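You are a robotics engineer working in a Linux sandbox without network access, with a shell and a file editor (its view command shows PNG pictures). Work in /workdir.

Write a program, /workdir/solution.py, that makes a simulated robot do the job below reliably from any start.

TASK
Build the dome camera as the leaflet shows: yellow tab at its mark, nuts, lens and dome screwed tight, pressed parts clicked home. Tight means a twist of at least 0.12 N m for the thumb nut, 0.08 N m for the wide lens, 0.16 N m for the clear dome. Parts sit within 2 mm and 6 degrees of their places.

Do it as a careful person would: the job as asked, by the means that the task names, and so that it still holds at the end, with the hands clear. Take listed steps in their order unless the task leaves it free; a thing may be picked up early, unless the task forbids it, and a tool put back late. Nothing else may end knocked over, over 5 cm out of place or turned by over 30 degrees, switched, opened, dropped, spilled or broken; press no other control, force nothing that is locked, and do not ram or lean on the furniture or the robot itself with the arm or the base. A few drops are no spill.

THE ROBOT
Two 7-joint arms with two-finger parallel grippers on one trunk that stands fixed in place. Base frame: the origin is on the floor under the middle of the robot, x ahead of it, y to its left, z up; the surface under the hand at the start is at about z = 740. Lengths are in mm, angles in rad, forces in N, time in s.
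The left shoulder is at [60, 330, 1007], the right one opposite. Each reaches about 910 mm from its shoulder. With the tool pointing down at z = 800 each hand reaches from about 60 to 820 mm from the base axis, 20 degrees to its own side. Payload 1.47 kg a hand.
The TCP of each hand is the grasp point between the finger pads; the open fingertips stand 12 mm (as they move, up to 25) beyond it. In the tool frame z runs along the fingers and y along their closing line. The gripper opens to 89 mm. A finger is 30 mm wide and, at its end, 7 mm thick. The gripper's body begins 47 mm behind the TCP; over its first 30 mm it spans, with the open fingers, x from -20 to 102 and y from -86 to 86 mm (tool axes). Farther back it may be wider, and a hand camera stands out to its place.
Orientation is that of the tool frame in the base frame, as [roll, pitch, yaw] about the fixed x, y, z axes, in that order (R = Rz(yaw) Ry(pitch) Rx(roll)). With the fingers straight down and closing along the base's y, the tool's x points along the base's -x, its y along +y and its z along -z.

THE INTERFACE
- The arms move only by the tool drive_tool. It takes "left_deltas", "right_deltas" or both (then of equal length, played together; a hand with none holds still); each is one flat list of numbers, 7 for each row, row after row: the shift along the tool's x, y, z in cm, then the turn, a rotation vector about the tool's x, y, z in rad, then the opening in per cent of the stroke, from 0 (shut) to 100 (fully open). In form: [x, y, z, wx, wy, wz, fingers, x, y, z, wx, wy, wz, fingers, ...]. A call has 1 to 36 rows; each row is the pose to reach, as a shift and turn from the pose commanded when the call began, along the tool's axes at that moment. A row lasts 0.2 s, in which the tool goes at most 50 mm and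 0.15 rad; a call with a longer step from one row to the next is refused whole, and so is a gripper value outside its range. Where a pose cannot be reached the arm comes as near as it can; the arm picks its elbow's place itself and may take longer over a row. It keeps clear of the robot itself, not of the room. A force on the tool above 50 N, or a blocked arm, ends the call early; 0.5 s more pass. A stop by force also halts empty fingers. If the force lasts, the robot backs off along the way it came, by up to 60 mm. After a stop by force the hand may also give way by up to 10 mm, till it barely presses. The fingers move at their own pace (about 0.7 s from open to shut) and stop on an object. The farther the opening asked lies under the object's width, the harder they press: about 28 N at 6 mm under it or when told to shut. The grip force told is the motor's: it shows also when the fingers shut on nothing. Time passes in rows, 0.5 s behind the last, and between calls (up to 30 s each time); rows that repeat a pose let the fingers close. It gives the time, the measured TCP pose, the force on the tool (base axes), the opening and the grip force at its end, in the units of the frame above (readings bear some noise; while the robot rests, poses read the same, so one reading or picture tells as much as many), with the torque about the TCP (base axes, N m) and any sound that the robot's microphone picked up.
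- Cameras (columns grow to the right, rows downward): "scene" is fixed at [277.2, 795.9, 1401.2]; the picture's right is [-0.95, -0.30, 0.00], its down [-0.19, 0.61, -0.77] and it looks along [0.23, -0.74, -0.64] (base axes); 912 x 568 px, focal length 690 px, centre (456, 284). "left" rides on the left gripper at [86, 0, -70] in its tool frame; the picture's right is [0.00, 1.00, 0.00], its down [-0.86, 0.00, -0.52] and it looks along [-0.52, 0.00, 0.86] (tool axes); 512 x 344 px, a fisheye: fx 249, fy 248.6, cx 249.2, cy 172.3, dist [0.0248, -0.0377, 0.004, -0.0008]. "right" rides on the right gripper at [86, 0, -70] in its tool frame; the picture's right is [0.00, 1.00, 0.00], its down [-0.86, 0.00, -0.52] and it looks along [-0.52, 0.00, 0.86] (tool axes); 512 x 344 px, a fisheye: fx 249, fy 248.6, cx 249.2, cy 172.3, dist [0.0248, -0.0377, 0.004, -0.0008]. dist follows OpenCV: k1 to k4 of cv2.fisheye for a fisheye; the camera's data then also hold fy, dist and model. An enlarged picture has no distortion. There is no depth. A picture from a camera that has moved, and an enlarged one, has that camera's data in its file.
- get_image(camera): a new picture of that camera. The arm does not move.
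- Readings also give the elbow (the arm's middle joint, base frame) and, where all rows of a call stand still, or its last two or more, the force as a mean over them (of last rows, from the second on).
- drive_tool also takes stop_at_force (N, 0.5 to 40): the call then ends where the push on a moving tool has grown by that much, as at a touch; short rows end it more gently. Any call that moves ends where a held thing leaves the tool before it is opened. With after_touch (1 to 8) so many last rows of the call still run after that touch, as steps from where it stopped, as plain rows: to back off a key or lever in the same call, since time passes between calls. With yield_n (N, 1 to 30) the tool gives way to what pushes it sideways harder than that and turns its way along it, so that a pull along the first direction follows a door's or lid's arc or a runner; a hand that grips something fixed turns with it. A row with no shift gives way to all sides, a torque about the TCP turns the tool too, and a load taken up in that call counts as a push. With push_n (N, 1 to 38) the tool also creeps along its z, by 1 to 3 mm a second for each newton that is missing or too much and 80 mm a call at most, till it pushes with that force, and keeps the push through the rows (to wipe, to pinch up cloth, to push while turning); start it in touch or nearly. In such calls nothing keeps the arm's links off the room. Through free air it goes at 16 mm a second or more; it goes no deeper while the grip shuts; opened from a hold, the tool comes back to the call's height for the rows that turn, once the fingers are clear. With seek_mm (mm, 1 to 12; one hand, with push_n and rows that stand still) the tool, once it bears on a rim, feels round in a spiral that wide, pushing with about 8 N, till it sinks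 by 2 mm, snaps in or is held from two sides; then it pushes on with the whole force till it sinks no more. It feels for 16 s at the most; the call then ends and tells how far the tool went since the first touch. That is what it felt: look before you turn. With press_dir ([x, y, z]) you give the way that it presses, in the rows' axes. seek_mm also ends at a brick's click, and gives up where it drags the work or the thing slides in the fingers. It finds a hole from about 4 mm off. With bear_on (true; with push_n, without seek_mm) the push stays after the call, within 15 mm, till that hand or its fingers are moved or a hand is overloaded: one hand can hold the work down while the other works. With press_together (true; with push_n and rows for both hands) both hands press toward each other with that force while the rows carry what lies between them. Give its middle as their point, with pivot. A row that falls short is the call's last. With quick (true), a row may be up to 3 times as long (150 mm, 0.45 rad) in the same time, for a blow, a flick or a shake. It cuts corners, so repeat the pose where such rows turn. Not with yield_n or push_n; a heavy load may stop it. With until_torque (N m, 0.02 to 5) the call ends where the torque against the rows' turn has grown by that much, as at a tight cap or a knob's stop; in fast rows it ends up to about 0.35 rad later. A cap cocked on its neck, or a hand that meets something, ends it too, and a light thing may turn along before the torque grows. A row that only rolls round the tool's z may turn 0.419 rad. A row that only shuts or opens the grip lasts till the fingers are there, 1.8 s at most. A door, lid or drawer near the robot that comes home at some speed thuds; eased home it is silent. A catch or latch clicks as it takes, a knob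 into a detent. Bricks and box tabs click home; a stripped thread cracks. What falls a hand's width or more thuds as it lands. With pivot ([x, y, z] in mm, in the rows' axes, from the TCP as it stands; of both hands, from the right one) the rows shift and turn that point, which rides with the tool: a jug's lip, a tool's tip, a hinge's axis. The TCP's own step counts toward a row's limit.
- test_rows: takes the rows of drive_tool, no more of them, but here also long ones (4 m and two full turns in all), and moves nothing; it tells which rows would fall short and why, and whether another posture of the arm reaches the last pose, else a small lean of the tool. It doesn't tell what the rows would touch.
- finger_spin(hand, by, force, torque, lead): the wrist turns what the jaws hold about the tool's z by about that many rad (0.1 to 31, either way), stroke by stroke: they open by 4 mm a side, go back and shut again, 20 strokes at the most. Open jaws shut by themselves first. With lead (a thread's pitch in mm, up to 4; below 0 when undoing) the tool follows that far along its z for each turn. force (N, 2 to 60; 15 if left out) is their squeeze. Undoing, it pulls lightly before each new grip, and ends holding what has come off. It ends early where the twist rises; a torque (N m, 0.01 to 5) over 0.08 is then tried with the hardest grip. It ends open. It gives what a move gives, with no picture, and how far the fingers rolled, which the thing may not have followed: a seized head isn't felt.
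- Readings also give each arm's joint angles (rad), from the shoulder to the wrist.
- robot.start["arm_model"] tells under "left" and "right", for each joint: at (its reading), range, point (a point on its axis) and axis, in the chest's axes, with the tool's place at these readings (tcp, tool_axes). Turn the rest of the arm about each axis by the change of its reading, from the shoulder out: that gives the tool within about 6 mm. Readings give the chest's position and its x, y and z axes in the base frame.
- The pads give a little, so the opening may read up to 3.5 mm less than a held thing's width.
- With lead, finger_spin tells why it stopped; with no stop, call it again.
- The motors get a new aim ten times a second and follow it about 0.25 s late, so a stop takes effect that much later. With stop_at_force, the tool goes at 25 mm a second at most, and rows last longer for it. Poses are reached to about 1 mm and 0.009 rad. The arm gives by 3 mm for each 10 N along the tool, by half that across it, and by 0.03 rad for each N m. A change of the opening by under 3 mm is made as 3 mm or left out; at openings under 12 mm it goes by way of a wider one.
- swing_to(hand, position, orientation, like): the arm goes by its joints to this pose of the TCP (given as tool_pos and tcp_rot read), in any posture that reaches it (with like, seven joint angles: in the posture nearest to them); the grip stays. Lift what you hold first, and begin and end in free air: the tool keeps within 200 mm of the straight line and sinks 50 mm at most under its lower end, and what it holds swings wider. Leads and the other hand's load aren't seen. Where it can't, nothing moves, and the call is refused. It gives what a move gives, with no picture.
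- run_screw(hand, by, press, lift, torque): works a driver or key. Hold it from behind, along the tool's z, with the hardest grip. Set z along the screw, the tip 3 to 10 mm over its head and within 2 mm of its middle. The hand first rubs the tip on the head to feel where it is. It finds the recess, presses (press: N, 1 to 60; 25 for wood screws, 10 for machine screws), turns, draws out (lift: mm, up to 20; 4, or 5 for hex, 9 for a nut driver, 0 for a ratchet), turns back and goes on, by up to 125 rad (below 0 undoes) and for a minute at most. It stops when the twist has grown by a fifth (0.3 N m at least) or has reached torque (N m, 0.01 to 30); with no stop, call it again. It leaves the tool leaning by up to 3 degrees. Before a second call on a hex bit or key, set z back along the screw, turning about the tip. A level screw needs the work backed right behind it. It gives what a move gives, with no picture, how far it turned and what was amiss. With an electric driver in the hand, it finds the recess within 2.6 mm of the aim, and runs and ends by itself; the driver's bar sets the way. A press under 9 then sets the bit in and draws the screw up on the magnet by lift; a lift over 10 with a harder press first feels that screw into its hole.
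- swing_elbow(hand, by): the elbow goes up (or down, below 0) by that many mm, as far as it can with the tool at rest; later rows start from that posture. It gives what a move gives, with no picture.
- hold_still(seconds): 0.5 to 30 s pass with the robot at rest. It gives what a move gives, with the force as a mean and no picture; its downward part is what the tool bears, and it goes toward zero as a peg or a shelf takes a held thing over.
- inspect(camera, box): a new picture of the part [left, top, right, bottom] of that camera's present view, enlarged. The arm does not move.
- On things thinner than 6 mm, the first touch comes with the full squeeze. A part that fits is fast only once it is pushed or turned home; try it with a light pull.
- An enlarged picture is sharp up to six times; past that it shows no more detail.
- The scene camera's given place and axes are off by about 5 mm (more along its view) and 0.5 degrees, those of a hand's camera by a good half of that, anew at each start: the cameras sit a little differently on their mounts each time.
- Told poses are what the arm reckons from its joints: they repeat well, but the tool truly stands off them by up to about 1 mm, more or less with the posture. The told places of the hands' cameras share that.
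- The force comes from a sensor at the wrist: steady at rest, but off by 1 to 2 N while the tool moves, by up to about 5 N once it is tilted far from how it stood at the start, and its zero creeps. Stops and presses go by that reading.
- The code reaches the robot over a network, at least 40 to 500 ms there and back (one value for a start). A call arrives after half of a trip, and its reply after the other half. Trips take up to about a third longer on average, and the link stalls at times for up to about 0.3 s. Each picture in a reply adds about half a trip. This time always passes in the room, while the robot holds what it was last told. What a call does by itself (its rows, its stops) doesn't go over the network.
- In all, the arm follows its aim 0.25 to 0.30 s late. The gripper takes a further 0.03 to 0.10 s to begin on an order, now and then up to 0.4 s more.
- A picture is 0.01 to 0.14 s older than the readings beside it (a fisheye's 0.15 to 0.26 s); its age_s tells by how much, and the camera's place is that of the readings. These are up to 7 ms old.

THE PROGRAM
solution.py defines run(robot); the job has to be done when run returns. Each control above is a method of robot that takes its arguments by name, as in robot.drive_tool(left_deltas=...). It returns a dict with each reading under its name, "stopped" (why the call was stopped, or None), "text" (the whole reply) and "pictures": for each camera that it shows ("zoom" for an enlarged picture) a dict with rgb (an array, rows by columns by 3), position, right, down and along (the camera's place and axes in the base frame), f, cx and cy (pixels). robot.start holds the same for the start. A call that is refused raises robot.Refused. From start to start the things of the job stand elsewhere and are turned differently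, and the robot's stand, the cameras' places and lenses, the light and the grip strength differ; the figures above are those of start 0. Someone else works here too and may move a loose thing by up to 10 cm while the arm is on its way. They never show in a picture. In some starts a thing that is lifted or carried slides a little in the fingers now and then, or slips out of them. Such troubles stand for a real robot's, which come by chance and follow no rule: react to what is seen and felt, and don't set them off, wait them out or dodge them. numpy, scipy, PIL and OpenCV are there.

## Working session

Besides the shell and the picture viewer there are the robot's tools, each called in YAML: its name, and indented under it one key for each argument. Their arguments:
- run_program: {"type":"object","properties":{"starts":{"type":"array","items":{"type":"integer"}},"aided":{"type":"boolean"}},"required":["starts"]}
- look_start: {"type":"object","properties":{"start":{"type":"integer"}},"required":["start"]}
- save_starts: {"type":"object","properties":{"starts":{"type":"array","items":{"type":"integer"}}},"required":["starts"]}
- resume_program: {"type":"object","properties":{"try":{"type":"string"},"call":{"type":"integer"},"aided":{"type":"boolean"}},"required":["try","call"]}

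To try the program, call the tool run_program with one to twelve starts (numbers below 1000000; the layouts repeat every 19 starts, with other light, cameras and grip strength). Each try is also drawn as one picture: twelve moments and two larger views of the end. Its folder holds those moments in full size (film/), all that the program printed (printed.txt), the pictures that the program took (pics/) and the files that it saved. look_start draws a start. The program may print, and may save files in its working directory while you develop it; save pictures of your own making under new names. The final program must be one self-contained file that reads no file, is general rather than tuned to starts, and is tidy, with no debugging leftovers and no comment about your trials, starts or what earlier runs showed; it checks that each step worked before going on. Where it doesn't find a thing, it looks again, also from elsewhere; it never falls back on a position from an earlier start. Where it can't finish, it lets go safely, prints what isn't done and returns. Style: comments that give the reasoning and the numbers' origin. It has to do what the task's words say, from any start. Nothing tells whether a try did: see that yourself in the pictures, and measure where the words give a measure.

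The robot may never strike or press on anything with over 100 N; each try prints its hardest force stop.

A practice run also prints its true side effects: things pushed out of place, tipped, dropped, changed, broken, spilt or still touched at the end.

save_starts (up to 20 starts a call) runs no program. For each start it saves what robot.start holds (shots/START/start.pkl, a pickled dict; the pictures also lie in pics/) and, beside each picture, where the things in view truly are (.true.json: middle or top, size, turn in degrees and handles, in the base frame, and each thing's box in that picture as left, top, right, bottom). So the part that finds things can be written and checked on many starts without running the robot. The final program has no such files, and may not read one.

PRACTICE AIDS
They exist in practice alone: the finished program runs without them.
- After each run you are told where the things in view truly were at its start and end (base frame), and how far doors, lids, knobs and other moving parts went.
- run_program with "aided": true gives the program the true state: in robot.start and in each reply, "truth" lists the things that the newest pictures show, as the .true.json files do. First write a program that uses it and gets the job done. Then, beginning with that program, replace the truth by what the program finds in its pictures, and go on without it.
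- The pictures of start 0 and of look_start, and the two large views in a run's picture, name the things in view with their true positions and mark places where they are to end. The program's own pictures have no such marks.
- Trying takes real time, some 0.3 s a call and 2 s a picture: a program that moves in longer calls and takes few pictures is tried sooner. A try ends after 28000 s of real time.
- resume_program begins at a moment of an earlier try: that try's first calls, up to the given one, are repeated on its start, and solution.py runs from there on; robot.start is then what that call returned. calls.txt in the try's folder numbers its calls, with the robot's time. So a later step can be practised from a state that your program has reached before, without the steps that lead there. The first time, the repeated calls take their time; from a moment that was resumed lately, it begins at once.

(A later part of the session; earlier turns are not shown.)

```bash
cd /workdir; for r in 016 017; do sed -n '/^def main/,$p' runs/${r}_start0/solution.py; echo; cut -c1-190 runs/${r}_start0/printed.txt | tail -42; echo ======; done
```

```text
def main(robot,s):
    L,R=s.L,s.R
    b=s.T['camera base'][0]
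    L.opening=STROKE; L.travel(at(b.at+(30,0,0),830,0.0),860); b=find_base(L,b,6)
    for k,sl in enumerate(s.T['spacer sleeve']):
        g=pick(L,SLEEVE,sl,L.azimuth(sl.at)+0.6 if k else 1.33,13,11,4,off=0 if k else -10)
        st=b.outer((*STUDS[k],STUD_TOP))
        yaw=heading(st-b.at)
        if not okyaw(L,st,yaw): yaw+=math.pi
        L.travel(tool_for(L,g,st+4*UP,yaw),830)
        b=find_base(L,flat(b,740)); st=b.outer((*STUDS[k],STUD_TOP))
        L.go(tool_for(L,g,st+1.5*UP,yaw)); exact_foot(L,g,st+1.5*UP)
        stop=lower(L,1.5+21.5-3.5,force=6); show(L,'lowered'); print('foot',b.inner(foot(L,g)))
        L.set_gap(19); L.go(L.pose.shifted((0,0,30)),pace=10)
    b=find_base(L,flat(b,740))
    s.b=b
    checkpoint(s,'sleeves')
    bd=s.T['round board'][0]
    g=pick(L,BOARD,bd,bd.yaw+(0 if okyaw(L,bd.at,bd.yaw) else math.pi),32,29.6,14,spare=14,yawslack=0.05,radius=65,zs=0.3)
    s.g=g
    t=(b*Pose((0,0,STUD_TOP+1.5)))*g.inverse(); print('wrist',L.wrist_at(t),t.lean)
    L.travel(t,870); exact_foot(L,g,b.at+(STUD_TOP+1.5)*UP)
    v=L.look(b.at+20*UP,70)
    checkpoint(s,'board_over')
    lower(L,16,force=6); show(L,'board'); print(b.inner(foot(L,g)))
    L.look(b.at+20*UP,70)
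    L.set_gap(45); L.go(L.pose.shifted((0,0,40)),pace=10)
    s.bd=find_board(L,b*Pose((0,0,13.7)))
    checkpoint(s,'board')
    g=pick(L,NUT,s.T['thumb nut'][1],0.6,15,12,5.5,off=9)
    s.g=g
    k=0; st=s.bd.outer((*STUDS[k],11)); yaw=heading(st-b.at)
    L.travel(tool_for(L,g,st+4*UP,yaw),850)
    s.bd=find_board(L,s.bd); st=s.bd.outer((*STUDS[k],11))
    L.go(tool_for(L,g,st+1.5*UP,yaw)); exact_foot(L,g,st+1.5*UP)
    lower(L,8,force=4,pace=1); show(L,'nut'); print(s.bd.inner(foot(L,g)))
    L.look(st,20)
    checkpoint(s,'nut_on')

 view 1 [505.7  174.9  740.33] yaw 43.00 sup 1.00 125
gripped t 29.8 [503.4 165.4 769.7] yaw 1.332 lean 0.004 F [0.  0.1 0. ] T [-0.01  0.    0.  ] gap 12.7 21.6 |  
 in hand view 2 [-9.89  0.06 29.33] [-9.72  0.1  29.17] [ 0.    0.01 -0.  ] sup 1.00 98
 view 3 [524.06  40.73 740.35] yaw 128.88 sup 0.69 397
  aim miss [ 0.15 -0.1  -0.16]
lowered t 41.0 [502.5  22.9 776.3] yaw -2.472 lean 0.002 F [ 0.2 -0.1  0.2] T [0.01 0.03 0.  ] gap 12.7 22.3 |  
foot [-0.32 37.7   6.76]
 view 4 [658.83  40.39 740.61] yaw -25.00 sup 0.96 125
gripped t 55.9 [659.1  40.3 769.9] yaw 0.151 lean 0.003 F [0.3 0.1 0.3] T [-0.01  0.05  0.  ] gap 12.7 21.1 |  
 in hand view 5 [ 0.34  0.11 29.29] [ 0.09  0.03 29.05] [-0.  0.  0.] sup 0.95 98
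 view 6 [524.78  40.63 740.59] yaw 128.63 sup 0.76 211
  aim miss [0.27 0.1  0.02]
lowered t 71.3 [561.3  31.9 777.2] yaw -3.373 lean 0.004 F [-0.3  1.   2.3] T [-0.05 -0.01  0.01] gap 12.7 21.2 |  
foot [-29.6  -23.15   7.58]
 view 7 [386.13   8.74 740.46] yaw 13.00 sup 0.96 125
gripped t 90.1 [386.8   9.1 769.6] yaw -0.175 lean 0.008 F [ 0.3  0.3 -0.1] T [-0.03  0.05  0.  ] gap 12.0 17.4 |  
 in hand view 8 [ 0.4  -0.58 29.15] [ 0.51  0.05 29.02] [0. 0. 0.] sup 1.00 92
 view 9 [524.28  40.56 740.6 ] yaw 128.54 sup 0.82 403
  aim miss [-0.23 -0.49 -0.14]
lowered t 104.0 [524.3  78.5 776.8] yaw -4.702 lean 0.005 F [-0.3  0.4  1.9] T [-0.02  0.02  0.02] gap 12.0 18.0 |  
foot [ 29.4  -23.41   7.14]
 view 10 [524.42  40.63 740.48] yaw 128.58 sup 0.95 404
CK sleeves clock 107.7
 view 11 [598.89 286.54 748.16] yaw -118.16 sup 0.92 429
gripped t 118.2 [598.8 286.9 787.2] yaw -2.060 lean 0.005 F [ 0.4  0.2 -0.1] T [-0.06  0.04  0.01] gap 31.5 21.7 |  
 in hand view 12 [-0.4   0.1  39.04] [-0.35 -0.05 39.42] [ 0.   -0.01  0.  ] sup 0.84 332
wrist -0.9410594356841706 0.010153349541633622
  aim miss [-0.42  0.09 -0.2 ]
CK board_over clock 129.5
board t 131.1 [524.9  40.4 805.1] yaw -4.041 lean 0.007 F [-0.1  0.5  0.2] T [-0.06  0.03  0.  ] gap 31.5 21.7 | stopped in row 5 (left hand): the force on the tool changed by as much as was
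[-0.38 -0.22 25.2 ]
 view 15 [522.7   41.24 753.55] yaw 128.80 sup 0.39 437
CK board clock 135.1
 view 16 [485.78 291.68 748.11] yaw -104.00 sup 0.97 135
gripped t 148.8 [493.3 298.1 778.9] yaw 0.601 lean 0.003 F [ 0.   0.  -0.1] T [-0.01  0.02  0.01] gap 15.2 28.2 |  
 in hand view 17 [ 9.74 -1.03 30.82] [ 9.53  0.   30.82] [0. 0. 0.] sup 0.98 130
 view 18 [518.87  43.51 753.84] yaw 128.71 sup 0.41 435
  aim miss [ 0.03 -0.43 -0.52]
nut t 164.2 [481.8  14.8 797.7] yaw -2.507 lean 0.008 F [ 0.  -0.1  0.8] T [0.01 0.01 0.  ] gap 15.2 28.1 | stopped in row 3 (left hand): the force on the tool changed by as much as was aske
[ 0.24 37.52 13.  ]
CK nut_on clock 165.4
real 204
======
def main(robot,s):
    L,R=s.L,s.R; b=s.b; g=s.g
    def where(): 
        p=b.inverse()*(L.pose*g); print('   ',p.at,np.degrees(turn_of(p.axes)))
    t0=L.pose
    for off in [(0.8,0,0),(-1,1,0),(0,-1.5,0),(0,0,0)]:
        L.drive([Pose((*L.pose.at[:2],t0.at[2]+3),L.pose.axes)]*2); L.go(t0.shifted(off)); where()
        lower(L,4,force=2,pace=1); show(L,'touch'); where()
        still(L,2,push_n=8,seek_mm=3); show(L,'seek'); where()
    L.look(b.at+20*UP,70)
    L.set_gap(45); L.go(L.pose.shifted((0,0,40)),pace=10)
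    s.bd=find_board(L,b*Pose((0,0,13.7)))
    checkpoint(s,'board')
    g=pick(L,NUT,s.T['thumb nut'][1],0.6,15,12,5.5,off=9)
    s.g=g
    k=0; st=s.bd.outer((*STUDS[k],11)); yaw=heading(st-b.at)
    L.travel(tool_for(L,g,st+4*UP,yaw),850)
    s.bd=find_board(L,s.bd); st=s.bd.outer((*STUDS[k],11))
    L.go(tool_for(L,g,st+1.5*UP,yaw)); exact_foot(L,g,st+1.5*UP)
    lower(L,8,force=4,pace=1); show(L,'nut'); print(s.bd.inner(foot(L,g)))
    L.look(st,20)
    checkpoint(s,'nut_on')

resumed [ 0.6 -0.1  0.4 -0.2  0.2 -0.1]
    [-0.5  -0.86 25.5 ] [ 0.07 -0.01 -0.16]
touch t 133.1 [525.   40.6 801.5] yaw -4.043 lean 0.010 F [-0.2  0.3 -0.8] T [-0.04 -0.02  0.01] gap 31.5 21.2 |  
    [-0.41 -0.42 21.6 ] [ 0.07 -0.01 -0.16]
seek t 150.7 [523.4  38.5 793.9] yaw -4.036 lean 0.018 F [4.6 0.9 5.9] T [ 0.01  0.04 -0.12] gap 31.5 21.5 |  the left tool went since the first touch: [-2.3, -1.5, 0.0]
    [-1.38  2.01 14.  ] [-0.11  0.45  0.24]
    [ 1.43  0.14 25.8 ] [ 0.19 -0.07 -0.1 ]
touch t 154.2 [524.   41.5 804.1] yaw -4.042 lean 0.010 F [-0.5  0.1  0.1] T [-0.02 -0.06  0.01] gap 31.5 21.3 | stopped in row 4 (left hand): the force on the tool changed by as much as was
    [ 0.96 -0.12 24.2 ] [ 0.19 -0.07 -0.1 ]
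seek t 171.4 [521.3  40.8 803.3] yaw -4.055 lean 0.016 F [-0.8 -1.3  7.6] T [ 0.01 -0.12  0.03] gap 31.5 21.9 |  the left tool went since the first touch: [-3.5, -0.3, -0.6]
    [ 1.82  2.22 23.4 ] [-0.11  0.34 -0.85]
    [-1.21  1.56 25.  ] [ 0.3  -0.07 -0.22]
touch t 175.1 [524.4  38.8 803.5] yaw -4.044 lean 0.012 F [0.1 0.2 0. ] T [-0.03 -0.02  0.01] gap 31.5 22.3 | stopped in row 4 (left hand): the force on the tool changed by as much as was as
    [-1.48  1.33 23.6 ] [ 0.3   0.05 -0.22]
seek t 186.6 [527.   37.8 793.2] yaw -4.041 lean 0.014 F [-0.7  0.   0.3] T [-0.03 -0.03  0.  ] gap 31.5 22.0 | stopped in row 2 (left hand): it sank and bears again, or is held from two sid
    [-4.01 -0.36 13.3 ] [-0.11  0.22 -0.04]
    [-0.4   0.47 25.7 ] [-0.11  0.22 -0.04]
touch t 190.2 [524.5  39.9 803.1] yaw -4.041 lean 0.014 F [0.2 0.4 0. ] T [-0.08 -0.01  0.01] gap 31.5 21.7 | stopped in row 4 (left hand): the force on the tool changed by as much as was as
    [-0.8   0.28 23.2 ] [-0.11  0.22 -0.04]
seek t 192.9 [524.7  39.9 793.1] yaw -4.039 lean 0.012 F [-0.3  0.5  0.8] T [0.   0.03 0.01] gap 31.5 22.3 | stopped in row 2 (left hand): it sank and bears again, or is held from two sides 
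    [-0.86  0.13 13.2 ] [-0.11  0.11  0.07]
 view 1 [524.75  39.7  755.59] yaw 128.16 sup 0.74 431
CK board clock 197.1
 view 2 [485.51 291.6  748.07] yaw -104.00 sup 0.98 135
gripped t 209.8 [493.3 296.6 778.9] yaw 0.601 lean 0.007 F [ 0.   0.3 -0.1] T [-0.05 -0.01  0.01] gap 15.2 28.1 |  
 in hand view 3 [ 9.13  0.45 30.87] [ 8.72  0.11 30.72] [-0.  0.  0.] sup 1.00 131
 view 4 [524.46  40.07 755.04] yaw 128.05 sup 0.72 434
  aim miss [ 0.47 -0.93 -0.28]
nut t 226.4 [487.3  11.5 792.3] yaw -2.445 lean 0.004 F [0.2 0.4 0.2] T [-0.04  0.07  0.01] gap 15.2 27.5 | stopped in row 8 (left hand): the force on the tool changed by as much as was aske
[ 0.58 38.03  6.58]
CK nut_on clock 227.6
real 256
======
```

```bash
cd /workdir; for r in 024 025 026; do grep -v "view\|aim miss\|deck" runs/${r}_start0/printed.txt | cut -c1-150 | head -48; echo ======; done
```

```text
resumed [ 0.  -0.1  0.   0.   0.   0. ]
gripped t 206.5 [526.5 371.4 780.1] yaw 0.801 lean 0.007 F [ 0.1  0.2 -0.4] T [-0.03  0.01  0.01] gap 14.1 18.7 |  
drying capsule t218 [31.15 17.    5.18] [  1.   -0.3 -46.2] F [0.  0.6 0.2] gap 14.1 e on the tool changed by as much as was asked 
 push 6 t219 [32.   16.96  0.28] [  1.   -0.3 -46.2] F [-1.8  1.5  3.6] gap 14.1  
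 push 12 t220 [32.58 16.84 -1.42] [  1.1  -0.3 -46.1] F [-5.5  4.2 10.4] gap 14.1  
 touch t229 [31.84 16.54 14.79] [-43.9 174.4  -0.3] F [0.1 0.5 0.7] gap 0.0 e on the tool changed by as much as was asked 
 press 10 t231 [32.19 16.41 13.79] [-43.9 174.4  -0.1] F [-3.5  2.2  9.1] gap 0.0  
 press 20 t232 [32.2  16.5  12.19] [  43.9 -174.6    0. ] F [-8.7  5.3 19.1] gap 0.0  
 press 30 t234 [31.58 16.35 11.79] [  44.  -174.2   -0. ] F [-11.3   7.9  29. ] gap 0.0  
 press 38 t236 [30.99 16.12 11.49] [  44.1 -174.1    0. ] F [-14.7   9.8  37.7] gap 0.0  
gripped t 247.3 [512.7 436.  780.7] yaw 0.804 lean 0.004 F [0.3 0.2 0. ] T [-0.02  0.05  0.01] gap 12.0 23.3 |  
microphone t258 [-31.9   17.18   2.09] [-0.2  0.3 61.2] F [ 0.3 -0.1  2.1] gap 12.0  
 push 6 t259 [-32.64  17.4   -0.51] [-0.   0.5 61.1] F [ 0.4 -0.9  3.8] gap 12.0  
 push 12 t261 [-33.78  17.31  -1.31] [-0.1  0.4 61.1] F [-2.1  0.1 11.4] gap 12.0  
 touch t270 [-31.4   17.21  14.85] [ 44.8 173.9   0.6] F [ 0.  -0.2  1.6] gap 0.0 e on the tool changed by as much as was asked 
 press 10 t272 [-33.79  17.75  12.75] [ 45.  174.3   0.1] F [ 0.1 -2.   9. ] gap 0.0  
 press 20 t274 [-37.73  18.91  10.35] [ -45.  -174.     0.2] F [-0.7 -4.9 17.8] gap 0.0  
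 press 30 t275 [-39.27  18.66   9.55] [ -44.9 -173.8    0.3] F [-6.2 -2.3 30.9] gap 0.0  
 press 38 t277 [-40.22  17.87   9.35] [ -44.7 -173.8    0.3] F [-8.6  0.4 39.6] gap 0.0  
CK mic clock 280.0
gripped t 290.3 [477.8 399.2 775.5] yaw -2.046 lean 0.003 F [ 0.3  0.2 -0.2] T [-0.03  0.06  0.01] gap 22.0 27.2 |  
card down t300 [-0.3  -0.15 -0.6 ] [-0.3  0.3 -0.1] F [0.1 0.3 0.3] gap 22.0 e on the tool changed by as much as was asked 
CK card_flat clock 303.9
real 272
======
resumed [ 0.1 -0.1  0.  -0.2  0.2  0. ]
['stopped', 'text', 'clock', 'left_tool_pos', 'left_tcp_rot', 'left_ft_force', 'left_mean force', 'left_torque', 'left_finger_gap', 'left_gripper_forc
tool z [ 0.82 -0.06 -0.57] x [ 0.57 -0.04  0.82] card y [ 1.   -0.07  0.  ]
True
tilted t 313.6 [585.9 291.2 801.5] yaw -3.210 lean 0.962 F [ 0.2  0.4 -0.3] T [-0.03 -0.01 -0.03] gap 35.1 0.1 |  
down t 316.5 [587.1 291.1 776.7] yaw -3.214 lean 0.956 F [ 0.3  0.2 -0.1] T [-0.02  0.02 -0.01] gap 35.1 0.0 |  
[587.24 291.07 776.76]
grip t 318.2 [587.1 291.1 776.8] yaw -3.214 lean 0.956 F [ 0.4  0.2 -0.3] T [-0.03  0.   -0.01] gap 22.0 27.4 |  
turned t 322.4 [632.8 288.4 790.3] yaw -3.213 lean 0.403 F [ 0.7  0.6 -0.3] T [-0.09  0.1   0.03] gap 22.0 26.7 |  
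[632.3  287.86 775.63]
stand t326 [-0.41 -2.45  1.38] [ 0.2 -0.   0.1] F [0.3 0.3 0.5] gap 22.0 e on the tool changed by as much as was asked 
[{'name': 'radio card', 'centre': [614.0, 290.0, 755.0], 'size': [22.0, 7.0, 14.0], 'yaw': -94.0, 'tilt': 0, 'foot_top_z': [748.0, 762.0]}]
grip t 333.9 [612.3 289.5 781.6] yaw -3.215 lean 0.002 F [0.7 0.3 0. ] T [-0.04  0.11  0.  ] gap 22.0 27.3 |  
card t348 [ -0.44 -34.95   2.27] [-0.3  0.4  0.1] F [0.6 0.3 1.6] gap 22.0  
 push 6 t349 [ -1.26 -35.36   1.67] [-0.3  0.5  0.2] F [0.2 1.5 5.6] gap 22.0  
 push 12 t350 [ -0.9  -35.41  -0.13] [-0.2  0.4  0.2] F [-3.7  3.2 13.3] gap 22.0  heard: snap
CK card clock 355.8
module yaw -2.4609142453120048
gripped t 363.3 [720.3  67.4 777.8] yaw -2.467 lean 0.006 F [0.  0.5 2.3] T [-0.04  0.08  0.  ] gap 14.1 28.4 |  
module t378 [-0.26 -0.02 26.66] [0.4 0.2 1.6] F [0.2 0.3 0.5] gap 14.1 e on the tool changed by as much as was asked 
 push 6 t380 [-1.01 -0.3  26.26] [0.4 0.2 1.6] F [-2.5  1.9  7.5] gap 14.1  
 push 12 t381 [-1.25 -0.39 26.16] [0.4 0.3 1.5] F [-4.2  2.4 11.8] gap 14.1  
 touch t390 [-0.09  0.15 46.86] [125.5 129.    0. ] F [0.1 0.4 0.5] gap 0.0 e on the tool changed by as much as was asked 
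 press 10 t391 [-0.52  0.07 46.46] [-125.5 -128.8    0.5] F [-1.6  1.8  9.4] gap 0.0  
 press 20 t393 [-1.29 -0.29 46.26] [-125.6 -128.9    0.4] F [-6.6  5.4 20. ] gap 0.0  
 press 30 t395 [-2.32 -0.69 45.66] [-125.5 -128.8    0.6] F [-8.4  6.5 28.9] gap 0.0  
 press 38 t396 [-2.46 -0.7  45.16] [-125.5 -128.8    0.6] F [-12.5   9.2  37.8] gap 0.0  heard: snap
CK module clock 404.1
real 250
======
resumed [-0.1  0.   0.1  0.   0.  -0.1]
gripped t 422.9 [ 511.1 -157.9  782. ] yaw 0.503 lean 0.009 F [ 0.4  0.2 -0.5] T [-0.01  0.07  0.  ] gap 25.6 21.3 |  
ir t447 [ 0.12 -0.85 30.04] [-1.   0.1 20.9] F [0.6 0.2 0.2] gap 25.6 e on the tool changed by as much as was asked 
 push 6 t448 [ 0.01 -1.48 29.84] [-1.2  0.2 20.9] F [-0.1 -0.1  5.6] gap 25.6  
 push 12 t450 [ 0.11 -2.14 29.84] [-1.2  0.2 21. ] F [-2.  -2.  11.6] gap 25.6  
 push 20 t451 [ 0.04 -2.83 29.14] [-1.4  0.4 20.9] F [-4.3 -4.7 19.6] gap 25.6  
 push 30 t453 [ 0.2  -2.89 27.84] [-1.3  0.4 20.9] F [-8.5 -9.2 28.8] gap 25.6  heard: snap
 push 38 t454 [ 0.3  -3.64 27.84] [-1.3  0.5 20.9] F [-11.5 -12.2  38.4] gap 25.6  
 up t455 [ 0.35 -3.73 27.94] [-1.5  0.5 20.9] F [-2.1 -3.2 17.4] gap 25.6  
[ 0.24 -0.67 28.03] [{'name': 'infrared ring', 'centre': [528.0, 44.0, 793.0], 'size': [45.0, 45.0, 15.0], 'yaw': 154.0, 'tilt': 0, 'foot_top_z': [785
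CK ir clock 459.5
gripped t 476.7 [ 408.4 -251.   777.3] yaw 0.501 lean 0.005 F [ 0.4  0.2 -0.4] T [-0.01  0.04  0.  ] gap 30.0 21.7 |  
lens t490 [-0.02 -0.13 41.27] [  -0.1   -0.2 -132.4] F [ 0.3  0.  -0.5] gap 30.0 e on the tool changed by as much as was asked 
CK lens_on clock 491.3
 turn t493 [-0.03 -0.27 37.07] [   0.3    0.2 -155.8] F [-2.3 -0.6  6.5] gap 30.0  right hand out of reach, approached as far as the arm can: row 4 (r
    twist -0.010
 turn t494 [-0.05 -0.31 36.97] [  -0.    -0.  -156.1] F [-0.3 -0.1  6.9] gap 30.0  right hand out of reach, approached as far as the arm can: row 1 (r
    twist 0.010
 turn t494 [ 0.04 -0.21 36.87] [  -0.1   -0.2 -156.1] F [-0.4  0.3  6.3] gap 30.0  right hand out of reach, approached as far as the arm can: row 1 (r
    twist 0.000
 turn t495 [ 0.04 -0.21 36.87] [  -0.1   -0.2 -156.1] F [-0.2  0.2  6.5] gap 30.0  right hand out of reach, approached as far as the arm can: row 1 (r
    twist -0.010
 turn t496 [-0.1  -0.22 36.87] [  -0.1   -0.2 -156.1] F [-0.2  0.3  6.4] gap 30.0  right hand out of reach, approached as far as the arm can: row 1 (r
    twist 0.000
 turn t497 [-0.1  -0.22 36.87] [  -0.1   -0.2 -156.1] F [0.  0.2 6.3] gap 30.0  right hand out of reach, approached as far as the arm can: row 1 (row 
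    twist -0.010
[{'name': 'wide lens', 'centre': [528.0, 43.0, 802.0], 'size': [30.0, 30.0, 13.0], 'yaw': -24.0, 'tilt': 0, 'foot_top_z': [795.0, 808.0]}] [{'name': '
CK lens1 clock 498.2
real 229
======
```

```bash
cd /workdir; grep -v "view\|aim miss\|deck\|^ turn\|camera base" runs/031_start0/printed.txt | cut -c1-170 | head -60; echo =====; grep -v "view\|aim miss\|deck" runs/032_start0/printed.txt | cut -c1-200 | head -30
```

```text
resumed [0. 0. 0. 0. 0. 0.]
[('camera ba', 122.0, 740.0), ('infrared ', 50.0, 785.0), ('wide lens', -110.0, 794.0)]
True
touch t 712.4 [529.8  86.4 802.9] yaw -0.008 lean 0.788 F [-0.6  0.1  0.3] T [-0.03 -0.06  0.04] gap 0.0 23.0 | stopped in row 11 (left hand): the force on the tool chang
[-0.14 23.42 29.85]
bear t 714.2 [530.3  85.8 801.7] yaw -0.015 lean 0.795 F [-5.7  7.5 15.1] T [-0.19  0.03 -0.07] gap 0.0 22.2 |  
[ 0.41 22.69 28.78]
R t 714.2 [530.3  36.3 824.3] yaw 1.566 lean 0.004 F [ 2.5 -1.2 -0.5] T [-0.04  0.02 -0.1 ] gap 30.0 28.6 |  
-0.08336738662679988 [('camera ba', 122.0, 740.0), ('infrared ', 50.0, 785.0), ('wide lens', -110.0, 793.0)]
[('camera ba', 121.0, 740.0), ('infrared ', 45.0, 785.0), ('wide lens', -108.0, 794.0)]
seal 34 t 755.5 [ 414.4 -163.2  774.8] yaw -3.289 lean 0.007 F [ 0.7  0.1 -0.3] T [0.01 0.1  0.  ] gap 33.6 0.1 |  
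seal 31 t 757.4 [ 414.3 -163.2  774.8] yaw -3.289 lean 0.007 F [ 0.6  0.2 -0.2] T [-0.01  0.09  0.  ] gap 30.8 0.5 |  
seal 28 t 759.3 [ 414.3 -163.2  774.8] yaw -3.289 lean 0.007 F [ 0.6  0.  -0.4] T [0.02 0.1  0.  ] gap 27.2 1.0 |  
lifted t 760.9 [ 413.8 -163.5  799.7] yaw -3.289 lean 0.007 F [ 0.6 -0.2 -0.6] T [0.05 0.09 0.  ] gap 27.2 1.7 |  
[{'name': 'light seal', 'centre': [414.0, -163.0, 772.0], 'size': [37.0, 37.0, 10.0], 'yaw': 96.0, 'tilt': 0, 'foot_top_z': [767.0, 777.0]}]
seal t770 [ 0.53  0.07 63.13] [-0.1 -0.5  0.5] F [ 0.5  0.2 -0.1] gap 26.8 e on the tool changed by as much as was asked 
[{'name': 'light seal', 'centre': [414.0, -163.0, 753.0], 'size': [37.0, 37.0, 10.0], 'yaw': 96.0, 'tilt': 0, 'foot_top_z': [748.0, 758.0]}]
 press 6 t772 [ 0.07 -0.35 62.93] [ 0.1 -0.6  0.6] F [0.8 1.  2.5] gap 26.8  
 press 12 t773 [-0.01 -0.44 62.33] [ 0.1 -0.8  0.6] F [0.3 0.6 7.8] gap 27.2  
 press 20 t774 [-0.09 -0.61 61.44] [ 0.6 -1.3  0.6] F [ 2.   1.5 13.8] gap 28.3  
 eased t775 [-0.03 -0.61 63.23] [-0.  -0.6  0.5] F [ 0.6  0.2 -0.3] gap 26.4  
[{'name': 'light seal', 'centre': [414.0, -163.0, 753.0], 'size': [37.0, 37.0, 10.0], 'yaw': 96.0, 'tilt': 0, 'foot_top_z': [748.0, 758.0]}]
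[{'name': 'light seal', 'centre': [414.0, -163.0, 753.0], 'size': [37.0, 37.0, 10.0], 'yaw': 96.0, 'tilt': 0, 'foot_top_z': [748.0, 758.0]}]
CK seal clock 779.0
gripped t 786.8 [ 587.  -309.1  804.9] yaw 1.500 lean 0.008 F [ 0.4 -0.5  0. ] T [0.03 0.15 0.03] gap 54.3 27.9 |  
housing t804 [0.32 0.2  4.93] [-0.6  0.1  0. ] F [ 0.4 -0.2 -0.2] gap 54.3 e on the tool changed by as much as was asked 
 press 10 t805 [0.31 0.14 4.63] [-0.6 -0.1 -0.1] F [ 0.4 -0.3  5.2] gap 54.3  
 press 20 t806 [0.14 0.06 4.43] [-0.3 -0.2 -0. ] F [ 0.4  0.5 13.5] gap 54.3  
 press 30 t807 [0.45 0.08 2.34] [ 0.1 -0.8 -0.1] F [ 1.6  1.2 19.9] gap 54.3  heard: snap
 eased t808 [0.39 0.75 3.33] [-0.6  0.1 -0.1] F [ 0.9 -0.5 -2.6] gap 54.3  
[{'name': 'camera shell', 'centre': [530.0, 44.0, 765.0], 'size': [112.0, 112.0, 41.0], 'yaw': 89.0, 'tilt': 0, 'foot_top_z': [744.0, 785.0]}]
gripped t 819.2 [ 621.6 -170.5  775.2] yaw 1.501 lean 0.007 F [ 0.5  0.2 -0.3] T [0.   0.07 0.  ] gap 53.2 27.3 |  
liner t 820.7 [ 621.1 -170.8  799.9] yaw 1.501 lean 0.007 F [ 0.6  0.  -0.7] T [0.02 0.09 0.  ] gap 53.2 26.8 |  
liner t834 [-0.04  0.08 42.91] [-0.5  0.4 -0.1] F [ 0.2  0.3 -0.1] gap 52.8 e on the tool changed by as much as was asked 
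[{'name': 'dome liner', 'centre': [530.0, 44.0, 796.0], 'size': [53.0, 53.0, 24.0], 'yaw': 57.0, 'tilt': 0, 'foot_top_z': [784.0, 808.0]}]
 press 6 t836 [-0.28 -0.09 42.91] [-0.5  0.3  0.1] F [1.2 2.  2.4] gap 52.8  
 press 12 t837 [-0.41  0.01 39.91] [-0.2  0.2  0.1] F [0.7 1.6 4.6] gap 52.8  
 press 20 t838 [-0.53 -0.01 39.81] [-0.1 -0.   0.1] F [ 2.3  1.9 13.2] gap 52.8  
 press 30 t839 [-0.2  -0.37 38.62] [-0.  -0.5  0.3] F [ 0.8  2.6 21.7] gap 52.8  
 eased t840 [ 0.16 -1.02 43.01] [-0.5  0.4 -0.1] F [ 0.6  0.1 -0.6] gap 52.8  
[{'name': 'dome liner', 'centre': [530.0, 43.0, 793.0], 'size': [53.0, 53.0, 24.0], 'yaw': 55.0, 'tilt': 0, 'foot_top_z': [781.0, 805.0]}]
CK liner clock 844.1
gripped t 854.5 [652.8 -29.4 763.5] yaw 1.503 lean 0.004 F [ 0.6  0.  -0.5] T [0.02 0.08 0.01] gap 58.3 16.5 |  
dome t 856.0 [652.4 -29.7 788.3] yaw 1.503 lean 0.004 F [ 0.8  0.1 -0.8] T [0.01 0.12 0.  ] gap 58.3 17.2 |  
dome t870 [ 0.27  0.17 42.93] [-0.2 -0.2 -0.1] F [ 0.4 -0.2  0.3] gap 58.0 e on the tool changed by as much as was asked 
[{'name': 'clear dome', 'centre': [530.0, 44.0, 806.0], 'size': [59.0, 59.0, 46.0], 'yaw': -82.0, 'tilt': 3, 'foot_top_z': [780.0, 831.0]}]
 press 6 t871 [ 0.11  0.34 43.03] [-0.3 -0.6 -0. ] F [0.5 0.1 3. ] gap 58.0  
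 eased t872 [ 0.13  0.15 43.13] [-0.5 -0.4 -0. ] F [ 0.6 -0.2  0.2] gap 58.0  
CK dome_on clock 873.4
grip -2.48 t885 [-0.36  0.46 43.03] [  -0.3    0.5 -123.3] F [ 0.7 -0.1 -0.3] gap 59.3  
[0.03 0.04 0.03 0.04 0.04 0.03 0.03 0.03 0.03 0.04] t903 [ 0.04  0.18 41.93] [ -0.2  -0.1 -49.6] F [-1.3 -0.7  4. ] gap 59.3  
[('camera ba', 121.0, 740.0), ('dome line', 55.0, 781.0), ('camera sh', 89.0, 744.0), ('clear dom', -8.0, 780.0)]
grip -2.48 t917 [ 0.39  0.57 41.73] [  -0.3    0.1 -123.2] F [ 0.  -0.3  1.9] gap 58.7  
[0.02 0.02 0.02 0.01 0.02 0.01 0.01 0.02 0.02 0.02] t935 [ 0.8   0.92 40.43] [ -0.   -0.2 -49.7] F [1.9 0.4 4.5] gap 58.7  
[('camera ba', 121.0, 740.0), ('dome line', 54.0, 781.0), ('camera sh', 88.0, 744.0), ('clear dom', 65.0, 779.0)]
grip -2.47 t949 [ 0.08  0.03 39.73] [  -0.2    0.3 -123.5] F [ 0.7  0.  -0.6] gap 58.3  
[0.03 0.03 0.03 0.02 0.03 0.02 0.03 0.02 0.03 0.02] t967 [ 0.5  -0.07 38.33] [ -0.4   0.2 -49.9] F [-0.9 -0.4  4.1] gap 58.3  
[('camera ba', 120.0, 740.0), ('dome line', 54.0, 781.0), ('camera sh', 88.0, 744.0), ('clear dom', 139.0, 777.0)]
grip -2.48 t981 [ 0.71  0.13 37.43] [   0.    -0.1 -123.2] F [ 0.9 -0.1 -0.7] gap 58.7  
[0.05] t984 [ 0.78  0.08 37.33] [  -0.    -0.1 -151.7] F [-0.6 -0.5  3.3] gap 58.7  
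=====
0.958904109589041
True
tilted t 15.1 [ 401.8 -149.7  806.6] yaw -2.836 lean 0.780 F [ 0.   1.3 -1. ] T [-0.14 -0.12 -0.11] gap 12.7 0.0 |  
down t 18.1 [ 403.7 -148.4  781.8] yaw -2.846 lean 0.787 F [-0.2  1.3 -1. ] T [-0.15 -0.13 -0.11] gap 12.7 0.0 |  
[ 403.98 -147.7   781.96]
grip t 19.3 [ 403.7 -148.4  781.8] yaw -2.846 lean 0.787 F [-0.2  1.3 -1. ] T [-0.14 -0.13 -0.11] gap 2.5 24.4 |  
up t 20.8 [ 403.5 -147.7  807. ] yaw -2.846 lean 0.787 F [-0.2  1.2 -1.3] T [-0.11 -0.18 -0.1 ] gap 2.5 23.5 |  
[{'name': 'light seal', 'centre': [414.0, -162.0, 779.0], 'size': [37.0, 37.0, 10.0], 'yaw': 92.0, 'tilt': 2, 'foot_top_z': [773.0, 785.0]}]
in hand [-18.55  16.46  29.14] [-18.85  16.89  28.6 ] [-0.01 -0.   -0.  ] 0.8888888888888888
carried t 26.7 [ 403.3 -147.8  807.4] yaw -2.846 lean 0.787 F [-0.1  1.4 -1.1] T [-0.16 -0.13 -0.12] gap 2.5 24.3 |  
in hand [-18.85  16.89  28.6 ] [-18.81  16.81  28.54] [-0.01 -0.01 -0.  ] 0.9178082191780822
seal t36 [0.22 0.24 7.14] [-0.1  0.   0.2] F [ 0.   1.5 -1.1] gap 2.5 e on the tool changed by as much as was asked 
[{'name': 'light seal', 'centre': [409.0, -251.0, 760.0], 'size': [37.0, 37.0, 10.0], 'yaw': 92.0, 'tilt': 1, 'foot_top_z': [754.0, 766.0]}] [{'name': 'wide lens', 'centre': [408.0, -251.0, 754.0], 's
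[{'name': 'light seal', 'centre': [409.0, -253.0, 753.0], 'size': [37.0, 37.0, 10.0], 'yaw': 92.0, 'tilt': 0, 'foot_top_z': [748.0, 758.0]}] [{'name': 'wide lens', 'centre': [410.0, -253.0, 754.0], 's
w -2.73 t 47.1 [ 499.7 -250.8  899.9] yaw -0.250 lean 0.006 F [ 0.   0.  -0.2] T [0.   0.01 0.  ] gap 31.9 0.1 |  
w 2.45 t 51.9 [ 500.  -250.4  897.3] yaw 0.831 lean 0.004 F [ 0.   0.1 -0.1] T [-0.01  0.    0.01] gap 35.9 0.1 |  
w -2.57 t 61.7 [ 499.9 -249.9  900.1] yaw -0.402 lean 0.003 F [ 0.2 -0.1 -0.1] T [0.01 0.04 0.  ] gap 31.9 0.1 |  
{} w 2.63 t 65.4 [ 500.1 -250.1  899.9] yaw 0.683 lean 0.003 F [ 0.   0.  -0.2] T [-0.01  0.01  0.  ] gap 0.0 22.9 |  
w -2.62 t 75.8 [ 499.8 -250.4  899.4] yaw -0.351 lean 0.001 F [ 0.2  0.  -0.1] T [0.01 0.03 0.  ] gap 31.9 0.1 |  
{'until_torque': 0.1} w 2.59 t 79.5 [ 499.8 -250.   899.3] yaw 0.730 lean 0.003 F [-0.1  0.  -0.3] T [ 0.   -0.01  0.  ] gap 0.0 22.7 |  
w -2.62 t 89.9 [ 499.7 -249.7  899.1] yaw -0.347 lean 0.002 F [ 0.   0.1 -0.2] T [-0.02  0.    0.  ] gap 31.9 0.1 |  
{'quick': True} w 2.58 t 93.7 [ 499.6 -249.6  896.8] yaw 0.733 lean 0.005 F [ 0.4  0.  -0.2] T [0.01 0.05 0.  ] gap 0.0 22.5 |  
w 2.81 t 95.6 [ 500.  -250.9  900.5] yaw 0.505 lean 0.004 F [ 0.   0.  -0.2] T [0. 0. 0.] gap 31.9 0.1 |  
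spin w 2.81 t 98.0 [ 500.  -250.9  900.5] yaw 0.505 lean 0.004 F [-0.1 -0.1 -0.3] T [0.01 0.   0.  ] gap 0.0 23.0 | the jaws are shut, and hold nothing fingers rolled: 0.0 strokes: 0 stopped: the jaws
real 157
```

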